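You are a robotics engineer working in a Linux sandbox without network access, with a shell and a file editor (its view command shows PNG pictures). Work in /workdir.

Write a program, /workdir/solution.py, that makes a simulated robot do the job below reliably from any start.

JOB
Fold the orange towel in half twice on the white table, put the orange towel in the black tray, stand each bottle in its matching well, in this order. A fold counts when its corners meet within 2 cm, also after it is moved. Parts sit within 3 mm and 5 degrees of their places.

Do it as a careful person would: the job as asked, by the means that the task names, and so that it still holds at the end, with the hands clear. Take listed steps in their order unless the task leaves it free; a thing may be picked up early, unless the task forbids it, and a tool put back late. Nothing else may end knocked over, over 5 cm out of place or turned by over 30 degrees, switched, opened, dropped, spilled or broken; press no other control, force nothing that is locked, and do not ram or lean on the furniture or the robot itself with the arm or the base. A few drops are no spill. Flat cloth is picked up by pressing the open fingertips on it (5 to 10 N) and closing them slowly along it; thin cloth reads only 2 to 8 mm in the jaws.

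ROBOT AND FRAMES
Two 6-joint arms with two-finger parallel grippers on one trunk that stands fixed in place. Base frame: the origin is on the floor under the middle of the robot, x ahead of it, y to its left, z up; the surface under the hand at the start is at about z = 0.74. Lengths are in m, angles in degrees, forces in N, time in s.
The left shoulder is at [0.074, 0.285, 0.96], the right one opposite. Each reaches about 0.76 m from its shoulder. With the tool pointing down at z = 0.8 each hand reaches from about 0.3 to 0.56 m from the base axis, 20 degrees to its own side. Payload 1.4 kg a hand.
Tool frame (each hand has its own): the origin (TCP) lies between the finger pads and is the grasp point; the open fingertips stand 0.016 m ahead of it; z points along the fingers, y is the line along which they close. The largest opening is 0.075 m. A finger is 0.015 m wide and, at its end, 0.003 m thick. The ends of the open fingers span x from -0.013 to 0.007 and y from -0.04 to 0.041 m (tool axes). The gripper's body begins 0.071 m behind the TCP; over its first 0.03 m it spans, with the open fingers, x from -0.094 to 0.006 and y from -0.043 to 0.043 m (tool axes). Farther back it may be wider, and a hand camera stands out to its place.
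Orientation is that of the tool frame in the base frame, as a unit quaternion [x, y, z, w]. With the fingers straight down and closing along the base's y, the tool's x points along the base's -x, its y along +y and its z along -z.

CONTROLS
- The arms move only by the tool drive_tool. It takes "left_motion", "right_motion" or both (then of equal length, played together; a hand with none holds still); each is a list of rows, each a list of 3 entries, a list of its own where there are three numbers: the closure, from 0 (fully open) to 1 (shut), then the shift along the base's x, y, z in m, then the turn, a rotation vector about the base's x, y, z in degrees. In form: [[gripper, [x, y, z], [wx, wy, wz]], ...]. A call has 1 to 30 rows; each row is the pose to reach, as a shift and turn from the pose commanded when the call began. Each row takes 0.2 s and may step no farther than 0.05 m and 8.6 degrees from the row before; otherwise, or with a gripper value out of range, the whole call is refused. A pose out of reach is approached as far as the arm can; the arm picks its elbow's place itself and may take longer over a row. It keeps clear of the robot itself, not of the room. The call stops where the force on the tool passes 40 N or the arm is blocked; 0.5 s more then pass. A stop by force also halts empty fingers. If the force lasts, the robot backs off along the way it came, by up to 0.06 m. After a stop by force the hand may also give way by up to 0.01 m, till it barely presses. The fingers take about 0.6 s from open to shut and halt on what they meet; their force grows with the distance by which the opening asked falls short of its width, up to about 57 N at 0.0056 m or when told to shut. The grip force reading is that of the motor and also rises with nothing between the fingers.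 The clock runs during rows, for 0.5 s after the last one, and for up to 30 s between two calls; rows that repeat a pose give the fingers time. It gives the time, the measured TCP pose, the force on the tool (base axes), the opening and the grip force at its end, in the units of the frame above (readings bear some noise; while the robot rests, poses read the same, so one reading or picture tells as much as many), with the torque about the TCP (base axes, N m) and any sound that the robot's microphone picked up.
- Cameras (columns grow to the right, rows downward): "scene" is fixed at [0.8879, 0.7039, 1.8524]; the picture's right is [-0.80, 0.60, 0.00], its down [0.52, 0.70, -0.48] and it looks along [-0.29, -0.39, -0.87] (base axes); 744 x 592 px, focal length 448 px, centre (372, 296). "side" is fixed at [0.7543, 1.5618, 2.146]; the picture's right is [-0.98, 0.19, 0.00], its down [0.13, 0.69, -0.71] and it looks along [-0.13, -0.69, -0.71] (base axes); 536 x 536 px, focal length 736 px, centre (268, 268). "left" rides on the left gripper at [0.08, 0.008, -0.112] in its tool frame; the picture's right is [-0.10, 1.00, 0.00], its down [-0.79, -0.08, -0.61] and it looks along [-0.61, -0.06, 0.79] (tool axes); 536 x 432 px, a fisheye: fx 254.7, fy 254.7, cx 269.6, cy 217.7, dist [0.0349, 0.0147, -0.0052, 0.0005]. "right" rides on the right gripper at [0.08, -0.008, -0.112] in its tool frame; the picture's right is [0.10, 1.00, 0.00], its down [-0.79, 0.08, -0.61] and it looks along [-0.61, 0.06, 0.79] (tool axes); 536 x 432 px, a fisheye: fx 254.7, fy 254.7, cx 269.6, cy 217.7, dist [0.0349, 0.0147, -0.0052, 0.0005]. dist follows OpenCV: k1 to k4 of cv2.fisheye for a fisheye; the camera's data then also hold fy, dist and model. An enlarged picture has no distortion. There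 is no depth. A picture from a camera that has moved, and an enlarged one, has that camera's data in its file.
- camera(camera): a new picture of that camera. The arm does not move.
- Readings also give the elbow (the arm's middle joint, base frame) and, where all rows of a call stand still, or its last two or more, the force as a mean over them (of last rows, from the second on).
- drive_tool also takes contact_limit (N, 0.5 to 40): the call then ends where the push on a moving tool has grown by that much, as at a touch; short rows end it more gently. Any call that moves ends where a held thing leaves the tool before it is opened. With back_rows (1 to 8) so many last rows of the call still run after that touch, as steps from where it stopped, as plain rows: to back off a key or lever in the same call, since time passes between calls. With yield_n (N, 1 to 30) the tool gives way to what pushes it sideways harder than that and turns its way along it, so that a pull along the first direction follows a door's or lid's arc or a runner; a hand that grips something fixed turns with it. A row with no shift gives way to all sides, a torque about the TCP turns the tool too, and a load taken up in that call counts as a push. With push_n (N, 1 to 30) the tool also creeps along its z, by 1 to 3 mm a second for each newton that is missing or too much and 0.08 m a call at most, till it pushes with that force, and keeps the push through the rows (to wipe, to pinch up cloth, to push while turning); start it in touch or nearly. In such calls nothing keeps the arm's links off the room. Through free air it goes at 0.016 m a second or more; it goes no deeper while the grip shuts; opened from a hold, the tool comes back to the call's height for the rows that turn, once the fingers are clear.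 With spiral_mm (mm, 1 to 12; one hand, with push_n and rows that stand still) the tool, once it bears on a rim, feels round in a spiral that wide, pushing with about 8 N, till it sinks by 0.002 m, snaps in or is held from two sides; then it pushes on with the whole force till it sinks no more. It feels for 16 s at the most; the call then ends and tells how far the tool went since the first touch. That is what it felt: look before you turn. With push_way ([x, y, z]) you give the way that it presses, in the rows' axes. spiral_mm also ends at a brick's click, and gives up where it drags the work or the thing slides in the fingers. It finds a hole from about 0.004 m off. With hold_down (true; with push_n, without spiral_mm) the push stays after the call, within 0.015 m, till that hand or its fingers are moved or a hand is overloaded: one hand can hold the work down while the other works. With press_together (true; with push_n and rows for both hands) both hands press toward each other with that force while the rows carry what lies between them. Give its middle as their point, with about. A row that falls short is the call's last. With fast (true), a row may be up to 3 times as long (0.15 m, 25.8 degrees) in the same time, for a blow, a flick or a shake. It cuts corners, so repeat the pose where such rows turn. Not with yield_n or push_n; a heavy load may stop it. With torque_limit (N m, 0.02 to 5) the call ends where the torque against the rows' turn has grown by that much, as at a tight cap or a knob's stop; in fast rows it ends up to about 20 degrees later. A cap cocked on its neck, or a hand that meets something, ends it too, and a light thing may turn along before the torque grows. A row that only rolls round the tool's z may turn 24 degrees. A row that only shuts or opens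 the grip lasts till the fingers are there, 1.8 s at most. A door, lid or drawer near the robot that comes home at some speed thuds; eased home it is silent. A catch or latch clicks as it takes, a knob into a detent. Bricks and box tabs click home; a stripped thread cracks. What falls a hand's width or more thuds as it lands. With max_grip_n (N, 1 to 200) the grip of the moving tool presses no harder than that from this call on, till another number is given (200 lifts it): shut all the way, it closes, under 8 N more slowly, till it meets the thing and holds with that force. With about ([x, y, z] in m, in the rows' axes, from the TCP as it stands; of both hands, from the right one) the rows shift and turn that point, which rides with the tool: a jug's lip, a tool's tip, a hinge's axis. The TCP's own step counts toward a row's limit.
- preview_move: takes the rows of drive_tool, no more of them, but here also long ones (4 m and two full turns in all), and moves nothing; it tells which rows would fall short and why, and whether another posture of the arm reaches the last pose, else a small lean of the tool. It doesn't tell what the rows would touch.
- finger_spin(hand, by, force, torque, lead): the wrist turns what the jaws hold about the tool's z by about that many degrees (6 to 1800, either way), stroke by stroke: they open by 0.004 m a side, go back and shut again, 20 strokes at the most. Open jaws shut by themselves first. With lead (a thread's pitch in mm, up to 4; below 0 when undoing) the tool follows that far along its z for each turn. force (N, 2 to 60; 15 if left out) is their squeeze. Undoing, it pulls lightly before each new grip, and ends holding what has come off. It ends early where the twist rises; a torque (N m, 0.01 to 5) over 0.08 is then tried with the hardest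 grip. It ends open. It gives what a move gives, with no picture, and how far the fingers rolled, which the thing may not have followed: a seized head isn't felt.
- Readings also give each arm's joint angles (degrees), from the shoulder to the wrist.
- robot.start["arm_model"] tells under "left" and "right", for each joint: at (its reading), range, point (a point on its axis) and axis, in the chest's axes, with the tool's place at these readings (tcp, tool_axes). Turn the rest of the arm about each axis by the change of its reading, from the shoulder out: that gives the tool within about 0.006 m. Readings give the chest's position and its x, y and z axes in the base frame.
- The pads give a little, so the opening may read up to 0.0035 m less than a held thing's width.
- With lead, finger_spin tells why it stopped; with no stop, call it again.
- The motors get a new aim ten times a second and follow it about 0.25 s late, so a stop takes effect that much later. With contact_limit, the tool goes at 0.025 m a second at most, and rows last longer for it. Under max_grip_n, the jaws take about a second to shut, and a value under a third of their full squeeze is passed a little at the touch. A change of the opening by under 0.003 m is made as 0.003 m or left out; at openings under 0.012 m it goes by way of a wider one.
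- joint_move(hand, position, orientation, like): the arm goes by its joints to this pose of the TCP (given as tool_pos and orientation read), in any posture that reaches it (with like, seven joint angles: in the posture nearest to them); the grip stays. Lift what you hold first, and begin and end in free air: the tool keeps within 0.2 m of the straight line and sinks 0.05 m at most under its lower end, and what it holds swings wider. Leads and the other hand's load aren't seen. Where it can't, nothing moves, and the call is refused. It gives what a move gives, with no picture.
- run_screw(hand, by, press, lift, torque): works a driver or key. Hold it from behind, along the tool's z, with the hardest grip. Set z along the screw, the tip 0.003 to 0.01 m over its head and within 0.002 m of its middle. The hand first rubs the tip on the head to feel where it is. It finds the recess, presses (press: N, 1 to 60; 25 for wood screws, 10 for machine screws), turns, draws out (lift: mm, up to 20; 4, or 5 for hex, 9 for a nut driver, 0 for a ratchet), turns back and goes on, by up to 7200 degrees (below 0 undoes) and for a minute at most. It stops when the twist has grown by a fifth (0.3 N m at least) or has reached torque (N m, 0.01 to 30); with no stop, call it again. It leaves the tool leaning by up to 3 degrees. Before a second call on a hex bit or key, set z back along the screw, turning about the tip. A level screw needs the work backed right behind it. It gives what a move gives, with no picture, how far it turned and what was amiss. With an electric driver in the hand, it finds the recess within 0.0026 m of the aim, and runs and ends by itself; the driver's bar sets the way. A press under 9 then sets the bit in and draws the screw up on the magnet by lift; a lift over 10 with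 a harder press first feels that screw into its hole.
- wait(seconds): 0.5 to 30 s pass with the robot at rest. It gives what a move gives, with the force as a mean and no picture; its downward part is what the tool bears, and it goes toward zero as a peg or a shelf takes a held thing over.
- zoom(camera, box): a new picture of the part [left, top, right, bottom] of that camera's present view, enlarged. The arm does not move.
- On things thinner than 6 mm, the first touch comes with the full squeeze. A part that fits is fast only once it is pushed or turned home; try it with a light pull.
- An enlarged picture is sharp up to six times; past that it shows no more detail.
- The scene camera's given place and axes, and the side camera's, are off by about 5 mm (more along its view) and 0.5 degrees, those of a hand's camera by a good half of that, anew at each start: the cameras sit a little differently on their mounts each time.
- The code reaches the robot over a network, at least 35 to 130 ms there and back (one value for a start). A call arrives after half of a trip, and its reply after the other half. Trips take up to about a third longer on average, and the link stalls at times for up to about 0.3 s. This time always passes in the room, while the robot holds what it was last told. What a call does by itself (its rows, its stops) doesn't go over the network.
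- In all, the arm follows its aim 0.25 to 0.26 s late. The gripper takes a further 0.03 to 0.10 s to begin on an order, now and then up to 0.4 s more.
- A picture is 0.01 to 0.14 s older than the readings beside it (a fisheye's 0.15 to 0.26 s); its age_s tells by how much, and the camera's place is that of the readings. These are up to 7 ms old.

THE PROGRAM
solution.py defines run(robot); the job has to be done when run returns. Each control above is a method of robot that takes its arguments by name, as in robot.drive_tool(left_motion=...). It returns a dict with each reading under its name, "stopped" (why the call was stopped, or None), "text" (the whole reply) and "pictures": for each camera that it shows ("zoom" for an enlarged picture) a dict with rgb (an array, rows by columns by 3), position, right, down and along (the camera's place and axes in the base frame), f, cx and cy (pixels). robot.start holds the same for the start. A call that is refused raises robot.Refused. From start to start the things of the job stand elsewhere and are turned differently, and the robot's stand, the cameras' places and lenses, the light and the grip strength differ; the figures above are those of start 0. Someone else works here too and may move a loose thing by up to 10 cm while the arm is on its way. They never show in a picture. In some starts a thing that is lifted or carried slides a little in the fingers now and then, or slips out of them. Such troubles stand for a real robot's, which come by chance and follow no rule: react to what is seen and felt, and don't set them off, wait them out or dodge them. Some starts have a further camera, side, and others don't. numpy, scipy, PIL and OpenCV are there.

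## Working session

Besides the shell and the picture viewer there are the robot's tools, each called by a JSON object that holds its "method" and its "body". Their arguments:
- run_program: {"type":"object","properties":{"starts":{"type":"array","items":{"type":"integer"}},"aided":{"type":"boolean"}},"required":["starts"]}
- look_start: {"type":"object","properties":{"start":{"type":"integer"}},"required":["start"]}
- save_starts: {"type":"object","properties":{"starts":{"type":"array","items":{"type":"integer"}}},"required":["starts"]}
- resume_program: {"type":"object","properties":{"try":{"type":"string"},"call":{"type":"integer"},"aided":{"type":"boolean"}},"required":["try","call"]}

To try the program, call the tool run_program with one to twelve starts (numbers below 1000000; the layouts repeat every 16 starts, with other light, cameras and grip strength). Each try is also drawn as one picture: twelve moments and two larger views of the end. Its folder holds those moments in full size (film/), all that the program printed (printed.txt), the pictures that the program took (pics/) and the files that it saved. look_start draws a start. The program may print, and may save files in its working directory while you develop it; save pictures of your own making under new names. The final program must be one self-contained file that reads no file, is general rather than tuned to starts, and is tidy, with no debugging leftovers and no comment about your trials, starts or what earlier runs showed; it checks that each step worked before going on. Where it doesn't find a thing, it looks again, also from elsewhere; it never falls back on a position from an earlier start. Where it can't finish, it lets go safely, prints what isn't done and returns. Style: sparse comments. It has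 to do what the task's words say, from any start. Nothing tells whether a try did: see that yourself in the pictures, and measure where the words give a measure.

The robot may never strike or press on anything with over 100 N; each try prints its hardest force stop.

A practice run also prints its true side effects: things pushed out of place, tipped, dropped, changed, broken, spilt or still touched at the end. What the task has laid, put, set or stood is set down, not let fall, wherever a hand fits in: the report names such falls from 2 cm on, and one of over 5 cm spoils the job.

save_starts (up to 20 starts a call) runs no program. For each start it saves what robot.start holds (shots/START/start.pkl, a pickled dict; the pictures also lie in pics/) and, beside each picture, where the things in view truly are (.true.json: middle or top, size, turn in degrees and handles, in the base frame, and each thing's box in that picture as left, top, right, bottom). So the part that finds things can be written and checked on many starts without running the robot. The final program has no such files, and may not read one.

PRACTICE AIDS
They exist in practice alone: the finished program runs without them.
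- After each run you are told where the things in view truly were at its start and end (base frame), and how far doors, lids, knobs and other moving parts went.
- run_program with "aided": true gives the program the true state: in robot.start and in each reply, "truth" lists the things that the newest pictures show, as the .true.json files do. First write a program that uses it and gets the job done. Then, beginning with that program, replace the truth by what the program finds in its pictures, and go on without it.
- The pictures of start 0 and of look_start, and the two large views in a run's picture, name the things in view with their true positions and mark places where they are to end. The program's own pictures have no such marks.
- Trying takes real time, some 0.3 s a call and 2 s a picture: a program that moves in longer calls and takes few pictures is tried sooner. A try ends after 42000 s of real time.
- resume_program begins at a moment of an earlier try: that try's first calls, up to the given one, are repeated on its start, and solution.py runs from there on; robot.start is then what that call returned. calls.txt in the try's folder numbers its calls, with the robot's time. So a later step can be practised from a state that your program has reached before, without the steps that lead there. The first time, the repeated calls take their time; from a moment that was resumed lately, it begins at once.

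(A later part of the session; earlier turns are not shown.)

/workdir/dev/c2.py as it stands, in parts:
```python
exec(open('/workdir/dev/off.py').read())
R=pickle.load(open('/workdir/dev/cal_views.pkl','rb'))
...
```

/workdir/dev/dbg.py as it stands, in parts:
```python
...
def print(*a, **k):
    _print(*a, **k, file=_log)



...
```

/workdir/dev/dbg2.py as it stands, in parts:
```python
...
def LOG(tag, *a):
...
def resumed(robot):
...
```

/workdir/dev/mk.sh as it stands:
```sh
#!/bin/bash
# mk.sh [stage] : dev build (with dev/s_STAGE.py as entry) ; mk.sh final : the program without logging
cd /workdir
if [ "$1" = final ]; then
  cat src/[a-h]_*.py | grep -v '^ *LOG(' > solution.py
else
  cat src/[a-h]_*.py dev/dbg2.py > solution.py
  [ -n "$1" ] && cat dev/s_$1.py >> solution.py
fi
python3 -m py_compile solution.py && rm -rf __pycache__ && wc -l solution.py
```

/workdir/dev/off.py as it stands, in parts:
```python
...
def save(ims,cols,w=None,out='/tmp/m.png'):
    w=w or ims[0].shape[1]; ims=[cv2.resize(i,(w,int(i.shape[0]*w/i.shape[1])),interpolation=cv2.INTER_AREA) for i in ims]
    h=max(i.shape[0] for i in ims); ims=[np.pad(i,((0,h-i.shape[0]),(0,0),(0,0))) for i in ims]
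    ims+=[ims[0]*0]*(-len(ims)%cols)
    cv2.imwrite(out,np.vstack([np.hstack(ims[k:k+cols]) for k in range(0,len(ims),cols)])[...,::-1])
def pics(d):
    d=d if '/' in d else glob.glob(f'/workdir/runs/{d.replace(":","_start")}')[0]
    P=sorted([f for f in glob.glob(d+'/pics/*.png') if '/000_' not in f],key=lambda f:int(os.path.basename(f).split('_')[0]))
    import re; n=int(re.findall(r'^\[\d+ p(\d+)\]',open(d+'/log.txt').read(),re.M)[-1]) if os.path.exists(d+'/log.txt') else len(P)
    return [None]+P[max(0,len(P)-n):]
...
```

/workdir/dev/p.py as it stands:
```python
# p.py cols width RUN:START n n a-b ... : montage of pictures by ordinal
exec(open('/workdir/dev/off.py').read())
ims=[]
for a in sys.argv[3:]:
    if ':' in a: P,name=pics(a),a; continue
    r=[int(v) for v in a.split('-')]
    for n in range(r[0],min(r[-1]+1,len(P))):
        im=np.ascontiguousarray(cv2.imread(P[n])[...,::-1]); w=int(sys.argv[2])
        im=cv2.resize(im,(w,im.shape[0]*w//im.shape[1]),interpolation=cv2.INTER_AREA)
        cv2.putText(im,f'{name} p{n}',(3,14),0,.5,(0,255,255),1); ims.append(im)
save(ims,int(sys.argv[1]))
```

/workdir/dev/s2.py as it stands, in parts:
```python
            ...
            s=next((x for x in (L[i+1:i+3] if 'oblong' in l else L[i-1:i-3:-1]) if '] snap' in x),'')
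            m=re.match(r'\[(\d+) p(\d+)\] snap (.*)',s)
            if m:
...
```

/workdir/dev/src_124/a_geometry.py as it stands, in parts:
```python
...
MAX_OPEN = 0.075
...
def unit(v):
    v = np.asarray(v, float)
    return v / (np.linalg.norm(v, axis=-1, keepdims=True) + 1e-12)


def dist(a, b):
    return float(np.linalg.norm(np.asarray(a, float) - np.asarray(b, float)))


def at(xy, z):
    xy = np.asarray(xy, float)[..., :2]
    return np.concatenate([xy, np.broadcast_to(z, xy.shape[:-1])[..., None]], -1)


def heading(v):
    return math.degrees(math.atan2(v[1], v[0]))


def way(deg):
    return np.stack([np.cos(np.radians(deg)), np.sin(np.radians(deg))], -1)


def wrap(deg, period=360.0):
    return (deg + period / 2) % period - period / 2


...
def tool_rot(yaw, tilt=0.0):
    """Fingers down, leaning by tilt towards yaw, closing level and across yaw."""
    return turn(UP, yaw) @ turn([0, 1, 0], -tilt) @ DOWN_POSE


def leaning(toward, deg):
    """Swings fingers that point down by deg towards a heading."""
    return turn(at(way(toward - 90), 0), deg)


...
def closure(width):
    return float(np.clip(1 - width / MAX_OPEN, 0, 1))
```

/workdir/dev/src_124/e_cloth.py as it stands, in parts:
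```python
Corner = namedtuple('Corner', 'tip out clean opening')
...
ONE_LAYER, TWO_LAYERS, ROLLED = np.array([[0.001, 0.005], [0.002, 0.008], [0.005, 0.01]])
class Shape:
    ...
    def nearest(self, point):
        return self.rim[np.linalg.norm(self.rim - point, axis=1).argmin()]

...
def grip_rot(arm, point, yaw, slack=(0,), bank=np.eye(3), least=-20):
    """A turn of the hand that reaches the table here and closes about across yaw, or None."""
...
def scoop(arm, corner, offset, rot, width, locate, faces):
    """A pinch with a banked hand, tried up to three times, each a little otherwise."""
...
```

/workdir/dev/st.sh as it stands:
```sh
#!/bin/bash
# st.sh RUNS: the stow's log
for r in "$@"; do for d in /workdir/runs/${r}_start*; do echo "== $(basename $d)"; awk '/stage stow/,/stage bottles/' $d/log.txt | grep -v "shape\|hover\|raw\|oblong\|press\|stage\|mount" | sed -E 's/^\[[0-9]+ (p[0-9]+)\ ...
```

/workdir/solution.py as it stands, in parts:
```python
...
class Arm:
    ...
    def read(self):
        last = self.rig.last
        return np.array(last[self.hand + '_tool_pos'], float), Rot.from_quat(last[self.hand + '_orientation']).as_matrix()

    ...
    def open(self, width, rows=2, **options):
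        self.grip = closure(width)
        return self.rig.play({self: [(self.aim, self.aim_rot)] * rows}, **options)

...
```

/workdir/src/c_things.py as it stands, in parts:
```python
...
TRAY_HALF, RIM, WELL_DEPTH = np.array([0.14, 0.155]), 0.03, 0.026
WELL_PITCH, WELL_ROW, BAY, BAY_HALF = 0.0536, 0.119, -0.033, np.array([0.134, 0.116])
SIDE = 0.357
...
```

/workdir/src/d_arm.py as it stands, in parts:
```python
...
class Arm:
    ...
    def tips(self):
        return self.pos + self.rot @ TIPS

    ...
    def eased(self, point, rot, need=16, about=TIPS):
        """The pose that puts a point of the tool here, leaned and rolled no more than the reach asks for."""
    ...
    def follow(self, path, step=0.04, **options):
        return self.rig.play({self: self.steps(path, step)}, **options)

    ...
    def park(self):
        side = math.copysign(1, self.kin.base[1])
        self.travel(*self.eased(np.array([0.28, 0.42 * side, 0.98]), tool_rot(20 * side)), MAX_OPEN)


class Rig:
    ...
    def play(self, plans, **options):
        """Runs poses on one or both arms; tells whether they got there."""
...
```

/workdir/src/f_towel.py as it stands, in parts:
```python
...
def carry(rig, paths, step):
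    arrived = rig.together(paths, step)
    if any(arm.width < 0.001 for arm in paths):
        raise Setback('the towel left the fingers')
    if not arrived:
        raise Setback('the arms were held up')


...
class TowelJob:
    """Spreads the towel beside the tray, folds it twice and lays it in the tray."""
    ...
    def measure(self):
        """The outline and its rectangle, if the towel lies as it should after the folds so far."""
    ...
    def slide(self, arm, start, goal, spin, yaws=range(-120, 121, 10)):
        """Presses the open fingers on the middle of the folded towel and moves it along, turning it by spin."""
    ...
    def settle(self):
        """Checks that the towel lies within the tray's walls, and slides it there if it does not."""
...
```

```bash
cd /workdir && grep -v "raw\|shape" runs/129_start30/log.txt | cut -c1-220
```

```text
[0 p0] stage stow
[6 p2] mount left [-0.3 -2.6 -0.1] 1.0000
[6 p2] oblong (0.1884 0.1919) 0.9291 106.8427
[7 p3] snap ALL 10 (489 306 745) ((2 2 6) (3 3 12) (-7 6 20))
[9 p3] press [ 0.6 -0.9 10.4] (-1.4000 0.6000 4.9000)
[17 p5] oblong (0.1880 0.1894) 0.9399 89.0380
[18 p6] snap ALL 11 (528 289 745) ((3 2 6) (5 2 12) (-4 9 19))
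[23 p7] mount right [ 5.1 -1.1 -1.5] 0.9667
[23 p7] hover right [ 1.2 -3.6]
[27 p8] touch right floor 0.7455 miss [-0.  -3.1] False (-0.8000 1.0000 5.5000)
[32 p9] touch right floor 0.7457 miss [ 0.4925 -0.5656] False (-1.6000 -0.5000 3.1000)
[33 p9] shut right [ 5.3  7.9 11.1] (-1.0000 0.2000 5.4000)
[34 p9] held right 0.0103
[35 p9] call left astray [-1.3  1.2 63.4] 0.5000 left hand out of reach, approached as far as the arm can: row 5 (row 5: the arm would meet the other arm; short by 0.028 m and 0.0 degrees)
[36 p9] call left astray [-1.3  1.1 99.4] 0.5000 left hand out of reach, approached as far as the arm can: row 1 (row 1: the arm would meet the other arm; short by 0.025 m and 0.0 degrees)
[38 p10] hover left [-12.1 -12.9]
[39 p10] call left astray [  8.6   0.7 113.9] 0.5000 left hand out of reach, approached as far as the arm can: row 1 (row 1: the arm would meet the other arm; short by 0.019 m and 0.0 degrees)
[40 p10] call left astray [  8.6   0.7 153.9] 0.5000 left hand out of reach, approached as far as the arm can: row 1 (row 1: the arm would meet the other arm; short by 0.008 m and 0.0 degrees)
[42 p11] setback the hand did not get down to the table
[45 p11] call left astray [ 1.   0.5 50. ] 0.2000 left hand out of reach, approached as far as the arm can: row 1 (row 1: the arm would meet the other arm; short by 0.02 m and 0.0 degrees)
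[46 p11] call left astray [-6.2  1.6 68. ] 2.3000 left hand out of reach, approached as far as the arm can: row 1 (row 1: the arm would meet the other arm; short by 0.035 m and 1.0 degrees)
[47 p11] call left astray [-5.2  1.1 99.2] 2.1000 left hand out of reach, approached as far as the arm can: row 1 (row 1: the arm would meet the other arm; short by 0.02 m and 0.0 degrees)
[49 p12] hover left [-12.1 -12.9]
[50 p12] call left astray [  4.7   1.  113.7] 2.0000 left hand out of reach, approached as far as the arm can: row 1 (row 1: the arm would meet the other arm; short by 0.019 m and 0.0 degrees)
[51 p12] call left astray [  4.8   1.3 153.3] 2.0000 left hand out of reach, approached as far as the arm can: row 1 (row 1: the arm would meet the other arm; short by 0.007 m and 0.0 degrees)
[53 p13] setback the hand did not get down to the table
[56 p13] call left astray [ 0.4  0.5 49.5] 0.1000 left hand out of reach, approached as far as the arm can: row 1 (row 1: the arm would meet the other arm; short by 0.022 m and 0.0 degrees)
[57 p13] call left astray [-2.3  1.3 68.7] 2.0000 left hand out of reach, approached as far as the arm can: row 1 (row 1: the arm would meet the other arm; short by 0.036 m and 1.0 degrees)
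[58 p13] call left astray [-2.3  0.9 95.5] 1.8000 left hand out of reach, approached as far as the arm can: row 1 (row 1: the arm would meet the other arm; short by 0.017 m and 0.0 degrees)
[60 p14] hover left [-11.6 -12.5]
[61 p14] call left astray [  7.1   0.2 109.9] 1.8000 left hand out of reach, approached as far as the arm can: row 1 (row 1: the arm would meet the other arm; short by 0.017 m and 0.0 degrees)
[62 p14] call left astray [  7.    0.2 149.9] 1.8000 left hand out of reach, approached as far as the arm can: row 1 (row 1: the arm would meet the other arm; short by 0.007 m and 0.0 degrees)
[64 p15] setback the hand did not get down to the table
[67 p15] call left astray [ 0.6  0.2 48.4] 0.0000 left hand out of reach, approached as far as the arm can: row 1 (row 1: the arm would meet the other arm; short by 0.021 m and 0.0 degrees)
[67 p15] crash Traceback (most recent call last):
  File "solution.py", line 2102, in run
    globals().get('stage', _run)(Proxy(robot))
    ~~~~~~~~~~~~~~~~~~~~~~~~~~~~^^^^^^^^^^^^^^
  File "solution.py", line 2140, in stage
    start = edge.take()
  File "solution.py", line 1020, in take
    tip, grip = scoop(arm, corner, *self.grips[arm], self.holds[arm].opening, corner_near, self.holds[arm].faces)
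                ~~~~~^^^^^^^^^^^^^^^^^^^^^^^^^^^^^^^^^^^^^^^^^^^^^^^^^^^^^^^^^^^^^^^^^^^^^^^^^^^^^^^^^^^^^^^^^^^^
  File "solution.py", line 967, in scoop
    return pinch(arm, corner, offset + deeper * closing, leaning(heading(closing), bank) @ rot, width, locate, faces=faces)
  File "solution.py", line 929, in pinch
    raise Setback('the hand did not get down to the table')
<run_path>.Setback: the hand did not get down to the table
```

```bash
cd /workdir && cat > dev/s_h1.py <<'E'


def stage(robot):
    rig, tray = resumed(robot)
    job = TowelJob(rig, tray)
    job.middle = np.array([max(job.brink + 0.15, 0.41) - SIDE / 4, job.low[1] + 0.08])
    job.folds = 2
    LOG('stage', 'stow')
    place = np.array([max(job.brink + 0.025, 0.33), job.low[1] - 0.015]) + SIDE / 4
    for _ in range(3):
        shape, box = job.measure()
        LOG('order')
        across = heading(box[1] - box[0])
        if abs(across - 90) < 8 and dist(box.mean(0), place) < 0.02:
            break
        job.slide(rig.left, box.mean(0), lambda t: place + 0.006 * unit(place - box.mean(0)), (90 - across) * 1.2)
    rig.left.park()
    arm, bite, bank = rig.right, 0.024, 22
    edge = Corner(shape.nearest(box[:2].mean(0)), way(across + 90), 0.0, 180.0)
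    rot = grip_rot(arm, edge.tip - bite * edge.out, across, (0,), leaning(across - 90, bank), 0)
    start = scoop(arm, edge, -bite * edge.out, rot, MAX_OPEN, edge_near, ROLLED + 0.003)[1]
    tilt = math.degrees(math.asin(arm.rot[:2, 2] @ way(across)))
    LOG('tilt', tilt)

    def legs(*L, step=0.02):
        carry(rig, {arm: [arm.eased(at(xy, arm.floor + z), leaning(0, bank) @ tool_rot(90, tilt)) for xy, z, bank in L]}, step)
        LOG('hands', 1000 * arm.tips, round(math.degrees(math.asin(arm.rot[0, 2]))))
        LOG('snap', rig, at(arm.tips[:2] + [0.04, 0], 0.74 + L[-1][1] / 2), 0.16)

    bay = tray.place(0, BAY)[:2]
    X = lambda dx: bay + [dx, 0]
    legs((start + [0.02, 0], 0.07, 22))
    legs((start + [0.06, 0], 0.15, 20), (start + [0.08, 0], 0.225, 20))
    legs((X(0.085), 0.225, 20), step=0.03)
    legs((X(0.085), 0.19, 20), (X(0.065), 0.16, 20), (X(0.02), 0.115, 20))
    legs((X(-0.035), 0.06, 20), (X(-0.07), 0.02, 20), (X(-0.075), 0.008, 20))
    arm.grip = np.linspace(1, closure(0.05), 6)
    rig.play({arm: [(arm.aim, arm.aim_rot)] * 7}, max_grip_n=200)
    LOG('snap', rig, tray.place(-0.02, BAY), 0.14)
    arm.follow([(arm.aim + [dx, 0, dz], arm.aim_rot) for dx, dz in ((-0.01, 0.012), (-0.015, 0.06), (0, 0.15))], 0.015)
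    job.settle()
E
bash dev/mk.sh h1
```

```text
2161 solution.py
```

{"method": "resume_program", "body": {"try": "124_start30", "call": 220, "aided": true}}

```text
start 30: the program ran to its end; ended at 394 s after 49 calls; force stops 0; side effects: none; picture: runs/130_start30/film.png
truly, at the start (base frame, m): orange towel middle [0.505, 0.301, 0.761], its own corners [[0.462, 0.36, 0.743], [0.394, 0.252, 0.743], [0.676, 0.253, 0.745], [0.519, 0.42, 0.744]], 30% lying open; white table top [0.65, 0.115, 0.74], turned -90.0 degrees; black tray top [0.47, -0.108, 0.744], turned -90.0 degrees; glaze bottle middle [0.437, -0.388, 0.795], turned -154.0 degrees; polish bottle middle [0.514, -0.387, 0.795], turned -126.0 degrees; sealant bottle middle [0.534, -0.306, 0.79], turned -42.0 degrees; compound bottle middle [0.339, -0.334, 0.79], turned 60.0 degrees; wax bottle middle [0.788, -0.207, 0.785], turned 98.0 degrees; black tray middle [0.47, -0.075, 0.755], turned -90.0 degrees; timing belt middle [0.53, -0.735, 0.751], turned 0.0 degrees
truly, at the end (base frame, m): orange towel middle [0.459, -0.114, 0.76], its own corners [[0.551, -0.048, 0.76], [0.555, -0.045, 0.753], [0.548, -0.037, 0.751], [0.535, -0.037, 0.768]], 24% lying open; white table top [0.65, 0.115, 0.74], turned -90.0 degrees; black tray top [0.471, -0.108, 0.744], turned -90.0 degrees; glaze bottle middle [0.437, -0.388, 0.795], turned -154.0 degrees; polish bottle middle [0.514, -0.387, 0.795], turned -126.0 degrees; sealant bottle middle [0.534, -0.306, 0.79], turned -42.0 degrees; compound bottle middle [0.339, -0.334, 0.79], turned 60.0 degrees; wax bottle middle [0.788, -0.207, 0.785], turned 98.0 degrees; black tray middle [0.471, -0.075, 0.755], turned -90.0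 degrees
```

```bash
cd /workdir && bash dev/st.sh 130; python3 dev/p.py 4 400 130:30 8-20
```

```text
== 130_start30
p3 snap ALL 10 (489 306 745) ((2 2 6) (3 3 12) (-7 6 20))|p6 snap ALL 11 (529 280 745) ((2 2 6) (4 2 12) (-5 9 19))|p8 touch right floor 0 miss [-1.2 -1.7] False (-1 -0 5)|p8 shut right [10.7 14.5 11.8] (-2 -3 4)|p8 held right 0|p8 tilt 23|p8 hands [421.4 222.1 808.4] 22|p9 snap ALL 12 (520 279 745) ((3 1 6) (5 2 12) (-6 7 19))|p9 hands [480.1 226.2 959.1] 29|p10 snap ALL 42 (440 277 785) ((14 6 7) (16 13 26) (26 33 57))|p10 hands [ 577.1 -102.1 976.9] 19|p11 snap ALL 28 (546 -65 803) ((19 -1 4) (26 -1 17) (24 14 39))|p11 hands [ 512.6 -104.3 866.1] 19|p12 snap ALL 21 (541 -47 750) ((13 -6 2) (10 -10 9) (-8 -3 14))|p12 hands [ 426.2 -101.3 766.8] 20|p13 snap ALL 22 (548 -37 751) ((7 -8 3) (3 -11 9) (-13 0 18))|p14 snap ALL 22 (548 -37 751) ((7 -8 2) (3 -11 9) (-13 0 18))|p17 snap ALL 22 (548 -37 751) ((7 -8 2) (3 -11 9) (-13 0 17))|p17 stowed [-112.5 -100.4] [89.5 82.3] 0 0|p17 end 394
```

View /tmp/m.png

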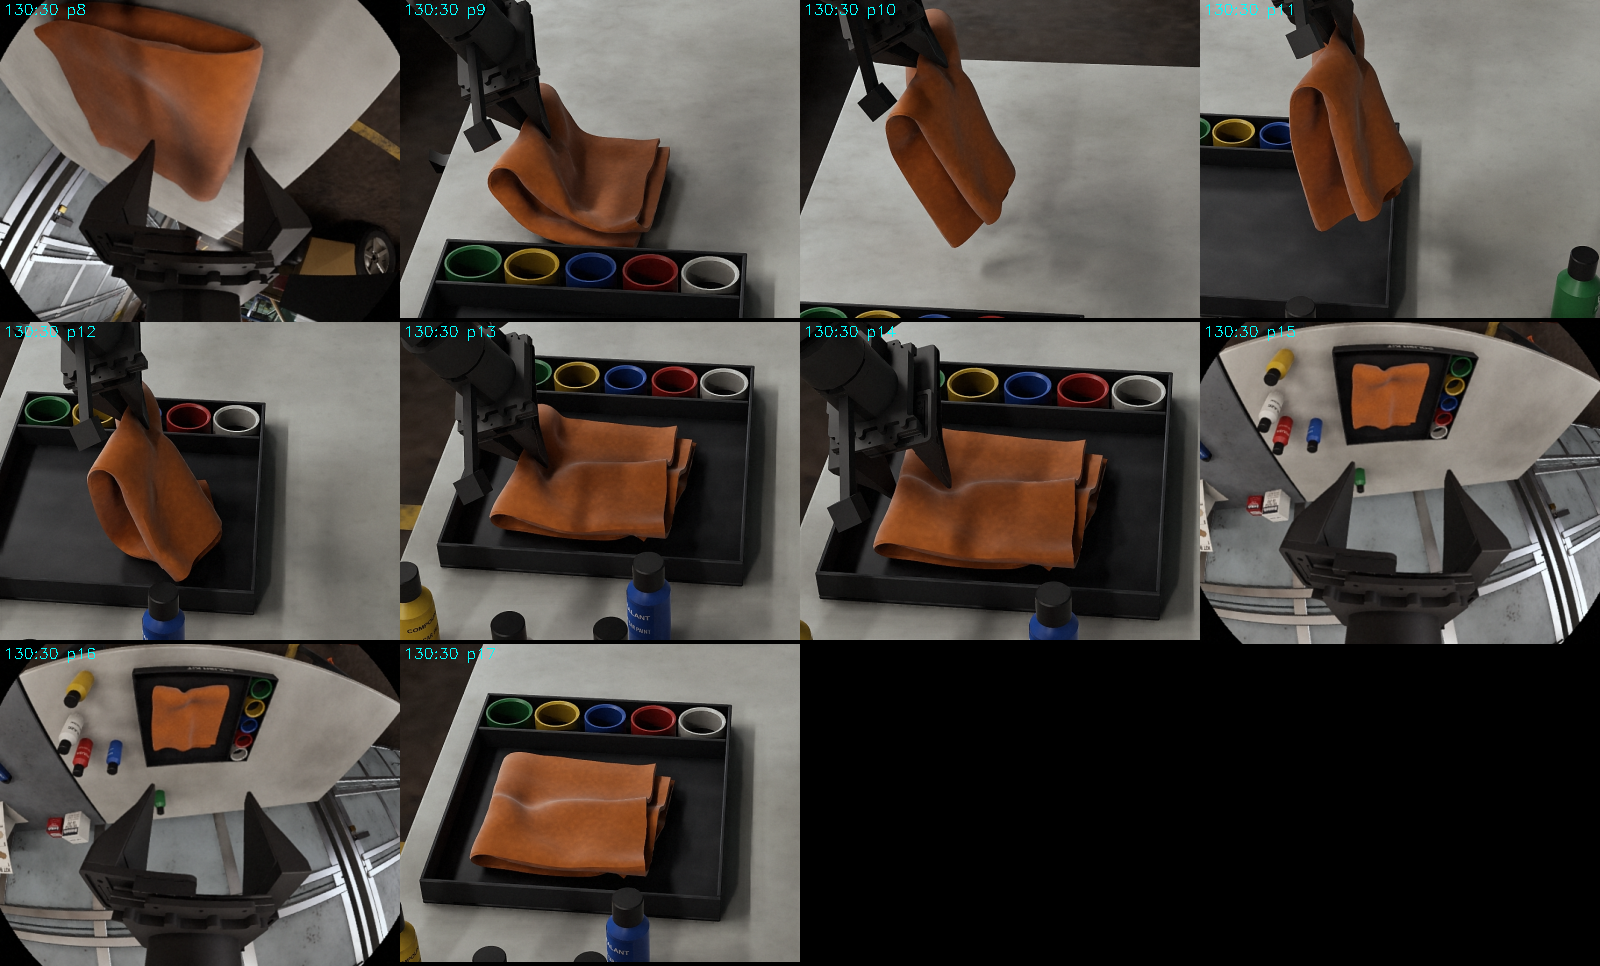

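```bash
cd /workdir && cat > /tmp/e.py <<'E'
import re,glob,ast,numpy as np,sys
for d in sorted(glob.glob('/workdir/runs/093_start*'))+[g for r in ('096','097','098','099','100','101','103','104') for g in glob.glob(f'/workdir/runs/{r}_*')]:
    L=open(d+'/log.txt').read()
    if '093' in d:
        if 'stage stow' not in L: continue
        L=L.split('stage stow')[-1].split('stage bottles')[0]
    a,b=L.split(' held ',1)
    A=[np.array(ast.literal_eval(x)) for x in re.findall(r'raw (.*)',a)]; B=[np.array(ast.literal_eval(x)) for x in re.findall(r'raw (.*)',b)]
    if not A: 
        print(d,'no raw',[x[:60] for x in re.findall(r'ALL (.*)',a)[-1:]+re.findall(r'ALL (.*)',b)[-1:]]); continue
    o=np.argsort(A[-1][:,2]); f=lambda M:(M[o][1:]-M[o][0])[:,:2]
    v=re.findall(r'^VARS.*',open(d+'/solution.py').read(),re.M)
    print(d[14:],b[7:13],f(A[-1]).tolist(),'d',(f(B[-1])-f(A[-1])).tolist(),v and v[-1][:200])
E
python3 /tmp/e.py; awk '/def stow/{f=1} f&&/def /&&!/def stow/{exit} f' runs/093_start0/solution.py | grep -v LOG | cut -c1-190 | tail -12
```

```text
093_start0 .0085
 [[11, -6], [5, 2], [-3, -2]] d [[4, -21], [7, -21], [2, -14]] []
093_start10 .0139
 [[4, -1], [-10, 1], [-22, 2]] d [[2, -3], [8, -2], [4, 1]] []
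093_start12 .0083
 [[-2, 0], [-7, 3], [-23, 11]] d [[5, -18], [7, -15], [3, -17]] []
093_start14 .0081
 [[1, -1], [4, -8], [-10, -1]] d [[4, -13], [2, -5], [-2, -5]] []
093_start2 .0086
 [[2, -4], [0, -5], [-16, 0]] d [[0, -10], [1, -6], [-1, -3]] []
093_start5 .0086
 [[8, -3], [2, 1], [-3, -7]] d [[2, -13], [2, -10], [-1, -1]] []
093_start6 .0087
 [[3, -4], [-7, 1], [-19, -2]] d [[-1, -13], [3, -12], [-1, -5]] []
093_start8 .0080
 [[4, -3], [9, -9], [-4, 1]] d [[3, -12], [2, -6], [-5, -7]] []
093_start9 .0084
 [[9, -6], [-2, 9], [-8, 12]] d [[-2, -10], [3, -10], [-3, -4]] []
096_start0 .0085
 [[11, -6], [5, 2], [-3, -2]] d [[-1, -1], [0, 0], [-1, 2]] []
097_start0 .0083
 [[11, -6], [5, 2], [-3, -2]] d [[48, 37], [51, 44], [46, 48]] []
098_start0 .0140
 [[11, -6], [5, 2], [-3, -2]] d [[5, -18], [7, -14], [4, -12]] []
099_start0 .0085
 [[11, -6], [5, 2], [-3, -2]] d [[-1, -16], [4, -16], [-2, -6]] []
100_start0 .0080
 [[5, 11], [-2, 4], [1, -5]] d [[-2, -7], [1, 0], [-4, -16]] []
101_start0 .0080
 [[11, -6], [5, 2], [-3, -2]] d [[12, -30], [17, -34], [13, -29]] []
103_start0 .0150
 [[11, -6], [5, 2], [-3, -2]] d [[27, 15], [38, 26], [83, 79]] []
104_start0 .0115
 [[11, -6], [5, 2], [-3, -2]] d [[52, -40], [66, -51], [67, -49]] []
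    def stow(self):
        """Takes the towel by the edge that faces the tray and draws it over the wells into the tray."""
        arm, (edge, width) = self.rig.right, self.line_up()
        self.rig.left.park()
        inward, into = heading(-edge.out), heading(self.tray.rot[:, 1])
        rot = scoop_rot(arm, edge.tip - 0.022 * edge.out, -edge.out, inward - 90)
        start = scoop(arm, edge, -0.022 * edge.out, rot, MAX_OPEN, edge_near, ROLLED + 0.003)[1]
        end = self.tray.place(0.008, BAY - width / 2 + 0.026)[:2]
```

```bash
cd /workdir && grep -n -A22 "def stow" runs/093_start0/solution.py | grep -v LOG | cut -c1-200 | tail -14; grep -A8 "^def scoop_rot" runs/093_start0/solution.py | cut -c1-170
```

```text
1330-        rot = scoop_rot(arm, edge.tip - 0.022 * edge.out, -edge.out, inward - 90)
1331-        start = scoop(arm, edge, -0.022 * edge.out, rot, MAX_OPEN, edge_near, ROLLED + 0.003)[1]
1332-        end = self.tray.place(0.008, BAY - width / 2 + 0.026)[:2]
1333-
1334-        def pose(xy, back, height, bank):
1335-            return arm.eased(at(xy + back * way(into), arm.floor + height), leaning(into, bank) @ tool_rot(into - 90))
1336-
1338-        beside = self.tray.place(0, TRAY_HALF[1])[:2]
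1339-        carry(self.rig, {arm: [pose(start, -0.01, 0.06, 25), pose(beside, 0, 0.09, 25), pose(beside, -0.06, 0.095, 25)]}, 0.02)
1341-        carry(self.rig, {arm: [pose(end, 0.08, 0.09, 25)]}, 0.02)
1343-        carry(self.rig, {arm: [pose(end, 0.025, 0.07, 18), pose(end, 0.005, 0.045, 12), pose(end, 0, 0.022, 10)]}, 0.02)
1345-        arm.open(0.03, max_grip_n=200)
1346-        arm.follow([pose(end, -0.004, 0.05, 8), pose(end, 0.01, 0.15, 0)], 0.02)
1347-        self.tray = find_tray(arm, self.tray)
def scoop_rot(arm, point, inward, yaw, bank=25):
    """As grip_rot, banked so that the outer finger stands on the table and the inner one over the towel."""
    return grip_rot(arm, point, yaw, (0, -10, 10), leaning(heading(inward), bank))


def pinch(arm, corner, offset, rot, width, locate, within=0.003, faces=ONE_LAYER):
    """Presses the open fingertips down at an offset from a corner of the towel and shuts them along the table.

    Gives the corner and where the fingers met. The corner is measured anew close by, unless it is too ragged for that (locate is None).
```

```bash
cd /workdir && cat > dev/s_v2.py <<'E'


def line_up(self, place, wanted):
    pivot = np.array([max(self.brink + 0.14, 0.37), self.low[1] + 0.115])
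    for left in range(6, -1, -1):
        shape, box = self.measure()
        LOG('order')
        middle = box.mean(0)
        self.loose = heading(max(box - middle, key=lambda v: v @ way(self.loose)))
        spin = wrap(wanted - self.loose)
        if abs(spin) < 8 and dist(middle, place) < 0.02 or not left:
            return shape, box
        goal = pivot if abs(spin) > 25 else place + 0.006 * unit(place - middle)
        step = spin / math.ceil(abs(spin) / 100 + 1e-6)
        self.slide(self.rig.left, middle, lambda t: goal, step + np.clip(step / 4, -9, 9))
        self.loose += 0.9 * step


def stage(robot):
    rig, tray = resumed(robot)
    job = TowelJob(rig, tray)
    job.middle = np.array([max(job.brink + 0.15, 0.41) - SIDE / 4, job.low[1] + 0.08])
    job.folds = 2
    LOG('stage', 'stow')
    shape, box = line_up(job, tray.place(0.015, TRAY_HALF[1] + 0.06 + SIDE / 4)[:2], 135)
    rig.left.park()
    arm, bite = rig.right, 0.024
    inward = heading(box[1] - box[0])
    edge = Corner(shape.nearest(box[[0, 3]].mean(0)), -way(inward), 0.0, 180.0)
    rot = grip_rot(arm, edge.tip - bite * edge.out, inward - 90, (0,), leaning(inward, 22), 0)
    start = scoop(arm, edge, -bite * edge.out, rot, MAX_OPEN, edge_near, ROLLED + 0.003)[1]
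    x, y = (at(start, 0) - tray.middle) @ tray.rot[:, :2]

    def legs(*L, step=0.02):
        carry(rig, {arm: [arm.eased(at(tray.place(0.01, y), arm.floor + z), leaning(90, bank) @ tool_rot(0)) for y, z, bank in L]}, step)
        LOG('snap', rig, at(arm.tips[:2] + [0, 0.06], 0.76 + L[-1][1] / 2), 0.16)

    end = BAY - SIDE / 4 + 0.016
    legs((y - 0.01, 0.05, 25), (0.155, 0.075, 30), (0.09, 0.08, 35))
    legs((end + 0.08, 0.07, 35))
    legs((end + 0.025, 0.05, 30), (end + 0.005, 0.025, 22), (end, 0.012, 22))
    arm.grip = np.linspace(1, closure(0.045), 6)
    rig.play({arm: [(arm.aim, arm.aim_rot)] * 7}, max_grip_n=200)
    arm.follow([(arm.aim + [0, dy, dz], arm.aim_rot) for dy, dz in ((-0.006, 0.02), (-0.008, 0.06), (0.02, 0.15))], 0.015)
    job.settle()
E
bash dev/mk.sh v2
```

```text
2165 solution.py
```

{"method": "resume_program", "body": {"try": "124_start30", "call": 220, "aided": true}}

```text
start 30: the program ran to its end; ended at 409 s after 60 calls; force stops 0; side effects: none; picture: runs/131_start30/film.png
truly, at the start (base frame, m): orange towel middle [0.505, 0.301, 0.761], its own corners [[0.462, 0.36, 0.743], [0.394, 0.252, 0.743], [0.676, 0.253, 0.745], [0.519, 0.42, 0.744]], 30% lying open; white table top [0.65, 0.115, 0.74], turned -90.0 degrees; black tray top [0.47, -0.108, 0.744], turned -90.0 degrees; glaze bottle middle [0.437, -0.388, 0.795], turned -154.0 degrees; polish bottle middle [0.514, -0.387, 0.795], turned -126.0 degrees; sealant bottle middle [0.534, -0.306, 0.79], turned -42.0 degrees; compound bottle middle [0.339, -0.334, 0.79], turned 60.0 degrees; wax bottle middle [0.788, -0.207, 0.785], turned 98.0 degrees; black tray middle [0.47, -0.075, 0.755], turned -90.0 degrees; timing belt middle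 [0.53, -0.735, 0.751], turned 0.0 degrees
truly, at the end (base frame, m): orange towel middle [0.467, -0.116, 0.756], its own corners [[0.355, -0.073, 0.761], [0.358, -0.066, 0.756], [0.36, -0.064, 0.75], [0.358, -0.092, 0.767]], 26% lying open; white table top [0.65, 0.115, 0.74], turned -90.0 degrees; black tray top [0.471, -0.108, 0.744], turned -90.0 degrees; glaze bottle middle [0.437, -0.388, 0.795], turned -154.0 degrees; polish bottle middle [0.514, -0.387, 0.795], turned -126.0 degrees; sealant bottle middle [0.534, -0.306, 0.79], turned -42.0 degrees; compound bottle middle [0.339, -0.334, 0.79], turned 60.0 degrees; wax bottle middle [0.788, -0.207, 0.785], turned 98.0 degrees; black tray middle [0.471, -0.075, 0.755], turned -90.0 degrees
```

{"method": "resume_program", "body": {"try": "124_start17", "call": 212, "aided": true}}

```text
start 17: the program ran to its end; ended at 387 s after 44 calls; force stops 0; side effects: none; picture: runs/132_start17/film.png
truly, at the start (base frame, m): orange towel middle [0.506, 0.284, 0.761], its own corners [[0.497, 0.341, 0.743], [0.38, 0.297, 0.743], [0.609, 0.182, 0.745], [0.541, 0.387, 0.744]], 31% lying open; white table top [0.6, 0.065, 0.74], turned -90.0 degrees; black tray top [0.42, -0.158, 0.744], turned -90.0 degrees; glaze bottle middle [0.331, -0.355, 0.795], turned 174.0 degrees; polish bottle middle [0.449, -0.423, 0.795], turned 26.0 degrees; sealant bottle middle [0.375, -0.418, 0.79], turned -113.0 degrees; compound bottle middle [0.449, -0.331, 0.79], turned 153.0 degrees; wax bottle middle [0.698, -0.322, 0.785], turned 121.0 degrees; black tray middle [0.42, -0.125, 0.755], turned -90.0 degrees
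truly, at the end (base frame, m): orange towel middle [0.42, -0.171, 0.756], its own corners [[0.336, -0.103, 0.768], [0.332, -0.083, 0.761], [0.333, -0.085, 0.751], [0.331, -0.091, 0.747]], 26% lying open; white table top [0.6, 0.065, 0.74], turned -90.0 degrees; black tray top [0.42, -0.158, 0.744], turned -90.0 degrees; glaze bottle middle [0.331, -0.355, 0.795], turned 174.0 degrees; polish bottle middle [0.449, -0.423, 0.795], turned 26.0 degrees; sealant bottle middle [0.375, -0.418, 0.79], turned -113.0 degrees; compound bottle middle [0.449, -0.331, 0.79], turned 153.0 degrees; wax bottle middle [0.698, -0.322, 0.785], turned 121.0 degrees; black tray middle [0.42, -0.125, 0.755], turned -90.0 degrees
```

```bash
cd /workdir && cat > dev/z.py <<'E'
# z.py cols width RUN:START ... : the zoomed snaps after the last 'held' line
exec(open('/workdir/dev/off.py').read())
import re
ims=[]
for a in sys.argv[3:]:
    a,*sel=a.split('/')
    P=pics(a); L=open(glob.glob(f'/workdir/runs/{a.replace(":","_start")}')[0]+'/log.txt').read().split('stage stow')[-1].split('stage bottles')[0].split(' held ',1)[-1]
    N=[int(n) for n in re.findall(r'p(\d+)\] snap',L)]
    for n in ([N[int(i)] for i in sel[0].split(',')] if sel else N):
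        im=np.ascontiguousarray(cv2.imread(P[n])[...,::-1]); w=int(sys.argv[2])
        im=cv2.resize(im,(w,im.shape[0]*w//im.shape[1]),interpolation=cv2.INTER_AREA)
        cv2.putText(im,f'{a} p{n}',(3,14),0,.5,(0,255,255),1); ims.append(im)
save(ims,int(sys.argv[1]))
E
bash dev/st.sh 131 132; python3 dev/z.py 4 380 131:30 132:17
```

```text
== 131_start30
p3 snap ALL 10 (489 306 745) ((2 2 6) (3 3 12) (-7 6 20))|p6 snap ALL 14 (391 316 745) ((-2 2 6) (-4 2 12) (-10 -9 19))|p8 touch right floor 0 miss [-1.4 3.4] False (-1 -1 5)|p9 touch right floor 0 miss [ 0 -0.1176] False (-2 -2 2)|p9 shut right [ 9.2 11.5 14.3] (0 0 3)|p9 held right 0|p10 snap ALL 20 (350 108 755) ((-3 0 7) (-4 -2 22) (-2 -20 36))|p11 snap ALL 30 (347 -46 750) ((-2 -2 6) (-2 -11 12) (4 -30 18))|p12 snap ALL 29 (350 -72 750) ((-2 -1 6) (-4 -9 10) (-2 -29 17))|p15 snap ALL 29 (350 -70 750) ((-2 -2 6) (-5 -10 10) (-3 -29 17))|p15 stowed [-130.7 -124.4] [92. 97.5] 0 0|p18 snap ALL 28 (360 -64 750) ((-2 -2 6) (-5 -9 11) (-2 -28 17))|p18 stowed [-121. -121.9] [104.8 102.4] 0 0|p18 end 408
== 132_start17
p3 snap ALL 18 (421 225 743) ((11 -2 2) (18 1 12) (6 -8 26))|p6 snap ALL 16 (320 246 743) ((2 10 3) (-1 16 12) (7 4 23))|p8 touch right floor 0 miss [-1.9 1.4] False (0 0 4)|p8 shut right [5.8 8.3 9.8] (-3 -2 5)|p8 held right 0|p9 snap ALL 18 (328 79 743) ((2 9 0) (1 14 9) (7 -3 25))|p10 snap ALL 20 (323 -50 747) ((2 6 8) (0 6 24) (6 -13 25))|p11 snap ALL 20 (331 -90 747) ((2 6 4) (0 7 14) (5 -12 21))|p14 snap ALL 20 (331 -91 747) ((2 6 4) (1 8 14) (5 -12 21))|p14 stowed [-103.9 -115.6] [90.8 76.3] 0 0|p14 end 386
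```

View /tmp/m.png

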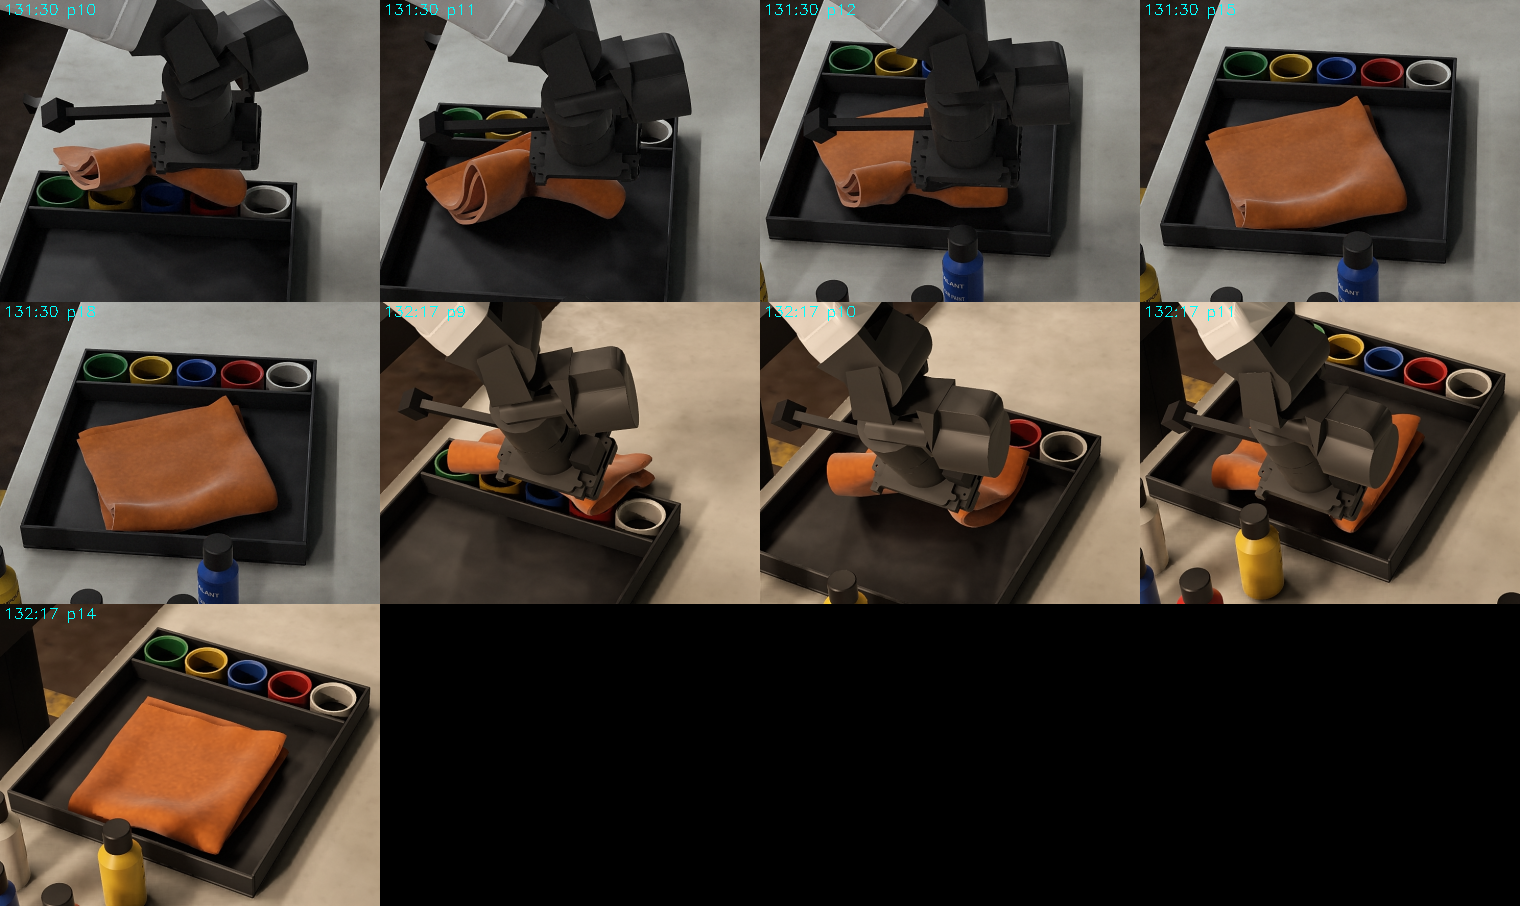

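```bash
cd /workdir && python3 - <<'E'
s=open('dev/s_v2.py').read()
a=s.index("    legs((y - 0.01"); b=s.index("    arm.grip = np.linspace")
s=s[:a]+"""    for group in LEGS(y, end):
        legs(*group)
"""+s[b:]
open('dev/s_v2.py','w').write(s)
E
cat > dev/v2.sh <<'E'
#!/bin/bash
cd /workdir; bash dev/mk.sh v2 >/dev/null; echo "LEGS = lambda y, end: $1" >> solution.py; shift; for l in "$@"; do echo "$l" >> solution.py; done; python3 -m py_compile solution.py; rm -rf __pycache__
E
bash dev/v2.sh "[[(y + 0.005, 0.06, 22), (y + 0.02, 0.13, 22), (0.16, 0.16, 22)], [(0.09, 0.165, 22)], [(0.02, 0.165, 22)], [(-0.025, 0.13, 22)], [(end + 0.035, 0.07, 22), (end + 0.008, 0.03, 22), (end, 0.012, 22)]]"
```

```text
(no output)
```

{"method": "resume_program", "body": {"try": "124_start30", "call": 220, "aided": true}}

```text
start 30: the program ran to its end; ended at 389 s after 53 calls; force stops 0; side effects: none; picture: runs/133_start30/film.png
truly, at the start (base frame, m): orange towel middle [0.505, 0.301, 0.761], its own corners [[0.462, 0.36, 0.743], [0.394, 0.252, 0.743], [0.676, 0.253, 0.745], [0.519, 0.42, 0.744]], 30% lying open; white table top [0.65, 0.115, 0.74], turned -90.0 degrees; black tray top [0.47, -0.108, 0.744], turned -90.0 degrees; glaze bottle middle [0.437, -0.388, 0.795], turned -154.0 degrees; polish bottle middle [0.514, -0.387, 0.795], turned -126.0 degrees; sealant bottle middle [0.534, -0.306, 0.79], turned -42.0 degrees; compound bottle middle [0.339, -0.334, 0.79], turned 60.0 degrees; wax bottle middle [0.788, -0.207, 0.785], turned 98.0 degrees; black tray middle [0.47, -0.075, 0.755], turned -90.0 degrees; timing belt middle [0.53, -0.735, 0.751], turned 0.0 degrees
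truly, at the end (base frame, m): orange towel middle [0.468, -0.127, 0.764], its own corners [[0.379, -0.105, 0.76], [0.374, -0.103, 0.755], [0.368, -0.107, 0.751], [0.373, -0.098, 0.768]], 22% lying open; white table top [0.65, 0.115, 0.74], turned -90.0 degrees; black tray top [0.471, -0.108, 0.744], turned -90.0 degrees; glaze bottle middle [0.437, -0.388, 0.795], turned -154.0 degrees; polish bottle middle [0.514, -0.387, 0.795], turned -126.0 degrees; sealant bottle middle [0.534, -0.306, 0.79], turned -42.0 degrees; compound bottle middle [0.339, -0.334, 0.79], turned 60.0 degrees; wax bottle middle [0.788, -0.207, 0.785], turned 98.0 degrees; black tray middle [0.471, -0.075, 0.755], turned -90.0 degrees
```

{"method": "resume_program", "body": {"try": "124_start17", "call": 212, "aided": true}}

```text
start 17: the program ran to its end; ended at 393 s after 53 calls; force stops 0; side effects: none; picture: runs/134_start17/film.png
truly, at the start (base frame, m): orange towel middle [0.506, 0.284, 0.761], its own corners [[0.497, 0.341, 0.743], [0.38, 0.297, 0.743], [0.609, 0.182, 0.745], [0.541, 0.387, 0.744]], 31% lying open; white table top [0.6, 0.065, 0.74], turned -90.0 degrees; black tray top [0.42, -0.158, 0.744], turned -90.0 degrees; glaze bottle middle [0.331, -0.355, 0.795], turned 174.0 degrees; polish bottle middle [0.449, -0.423, 0.795], turned 26.0 degrees; sealant bottle middle [0.375, -0.418, 0.79], turned -113.0 degrees; compound bottle middle [0.449, -0.331, 0.79], turned 153.0 degrees; wax bottle middle [0.698, -0.322, 0.785], turned 121.0 degrees; black tray middle [0.42, -0.125, 0.755], turned -90.0 degrees
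truly, at the end (base frame, m): orange towel middle [0.422, -0.171, 0.757], its own corners [[0.332, -0.111, 0.768], [0.335, -0.088, 0.747], [0.333, -0.103, 0.748], [0.328, -0.119, 0.747]], 25% lying open; white table top [0.6, 0.065, 0.74], turned -90.0 degrees; black tray top [0.42, -0.158, 0.744], turned -90.0 degrees; glaze bottle middle [0.331, -0.355, 0.795], turned 174.0 degrees; polish bottle middle [0.449, -0.423, 0.795], turned 26.0 degrees; sealant bottle middle [0.375, -0.418, 0.79], turned -113.0 degrees; compound bottle middle [0.449, -0.331, 0.79], turned 153.0 degrees; wax bottle middle [0.698, -0.322, 0.785], turned 121.0 degrees; black tray middle [0.42, -0.125, 0.755], turned -90.0 degrees
```

```bash
cd /workdir && bash dev/st.sh 133 134; python3 dev/z.py 6 300 133:30/0,1,2,3,4,5 134:17/0,1,2,3,4,5
```

```text
== 133_start30
p3 snap ALL 10 (489 306 745) ((2 2 6) (3 3 12) (-7 6 20))|p6 snap ALL 14 (392 317 745) ((-2 2 6) (-4 3 12) (-10 -9 19))|p8 touch right floor 0 miss [-1.6 4.6] False (-3 -2 5)|p9 touch right floor 0 miss [ 0 -0.4603] False (-2 -3 3)|p9 shut right [ 6.4 10.2 13.9] (2 3 2)|p9 held right 0|p10 snap ALL 16 (388 93 755) ((-2 0 8) (-10 -5 20) (-4 -16 36))|p11 snap ALL 15 (383 13 773) ((0 -1 6) (1 -4 12) (9 -12 28))|p12 snap ALL 25 (428 -88 751) ((0 9 9) (-12 8 25) (-24 7 53))|p13 snap ALL 10 (410 -131 747) ((1 6 6) (4 7 12) (-2 10 24))|p14 snap ALL 10 (372 -111 751) ((6 4 4) (10 2 10) (4 8 18))|p17 snap ALL 11 (368 -107 751) ((6 4 4) (11 2 9) (5 9 17))|p17 stowed [-110.7 -120.4] [81.9 90.8] 0 0|p17 end 388
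== 134_start17
p3 snap ALL 18 (421 225 743) ((11 -2 2) (18 1 12) (6 -8 26))|p6 snap ALL 16 (321 246 743) ((1 10 3) (-2 16 12) (6 4 23))|p8 touch right floor 0 miss [-2.7 -1.7] False (-0 -0 5)|p9 touch right floor 0 miss [0 0.7014] False (-0 -1 3)|p9 shut right [ 5.8 8. 11.2] (2 2 3)|p9 held right 0|p10 snap ALL 17 (335 40 747) ((4 8 -4) (1 17 0) (4 14 33))|p11 snap ALL 22 (328 -8 773) ((2 9 -1) (-2 14 9) (10 -5 21))|p12 snap ALL 28 (375 -126 747) ((-10 15 0) (-13 20 2) (-20 20 38))|p13 snap ALL 29 (343 -136 747) ((-1 17 0) (10 27 0) (-2 15 18))|p14 snap ALL 34 (329 -119 747) ((4 16 1) (6 33 0) (4 8 21))|p17 snap ALL 32 (328 -119 747) ((5 16 1) (7 31 0) (4 8 21))|p17 stowed [-105. -119.4] [93.4 81.9] 0 0|p17 end 392
```

View /tmp/m.png

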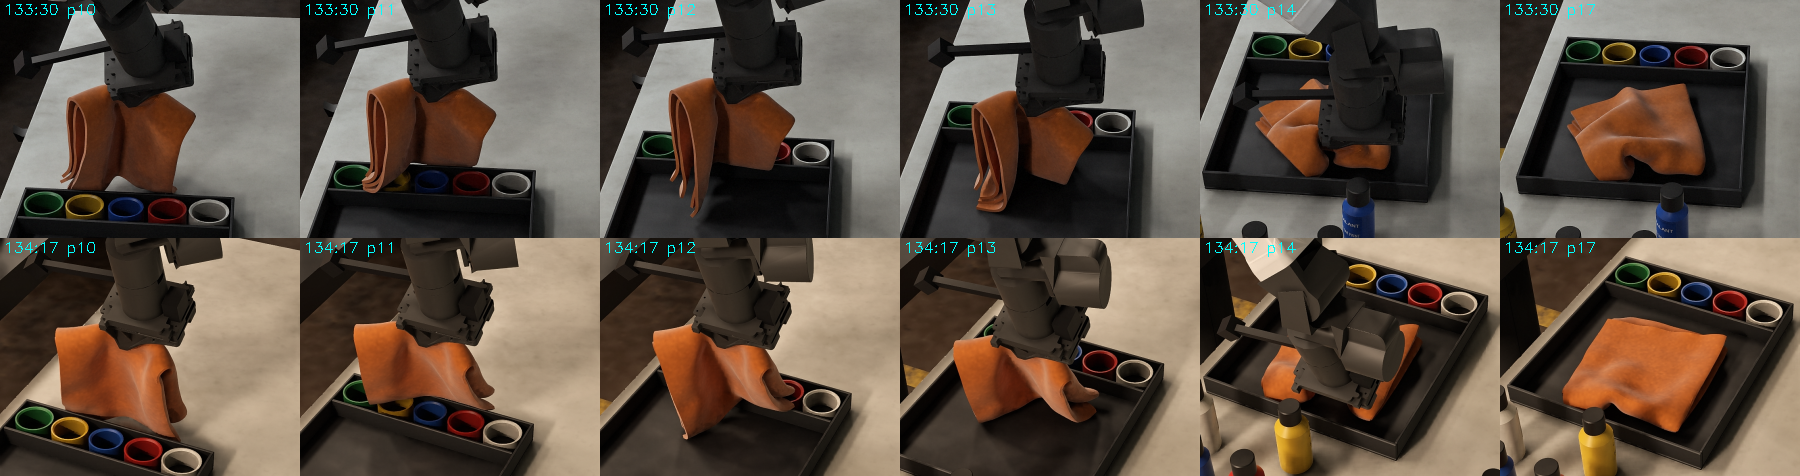

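```bash
cd /workdir && bash dev/v2.sh "[[(y - 0.005, 0.04, 22), (0.165, 0.052, 22), (0.125, 0.052, 22)], [(0.07, 0.048, 22), (0.04, 0.03, 22)], [(0.0, 0.02, 22)], [(-0.05, 0.018, 22)], [(end, 0.014, 22)]]"
```

```text
(no output)
```

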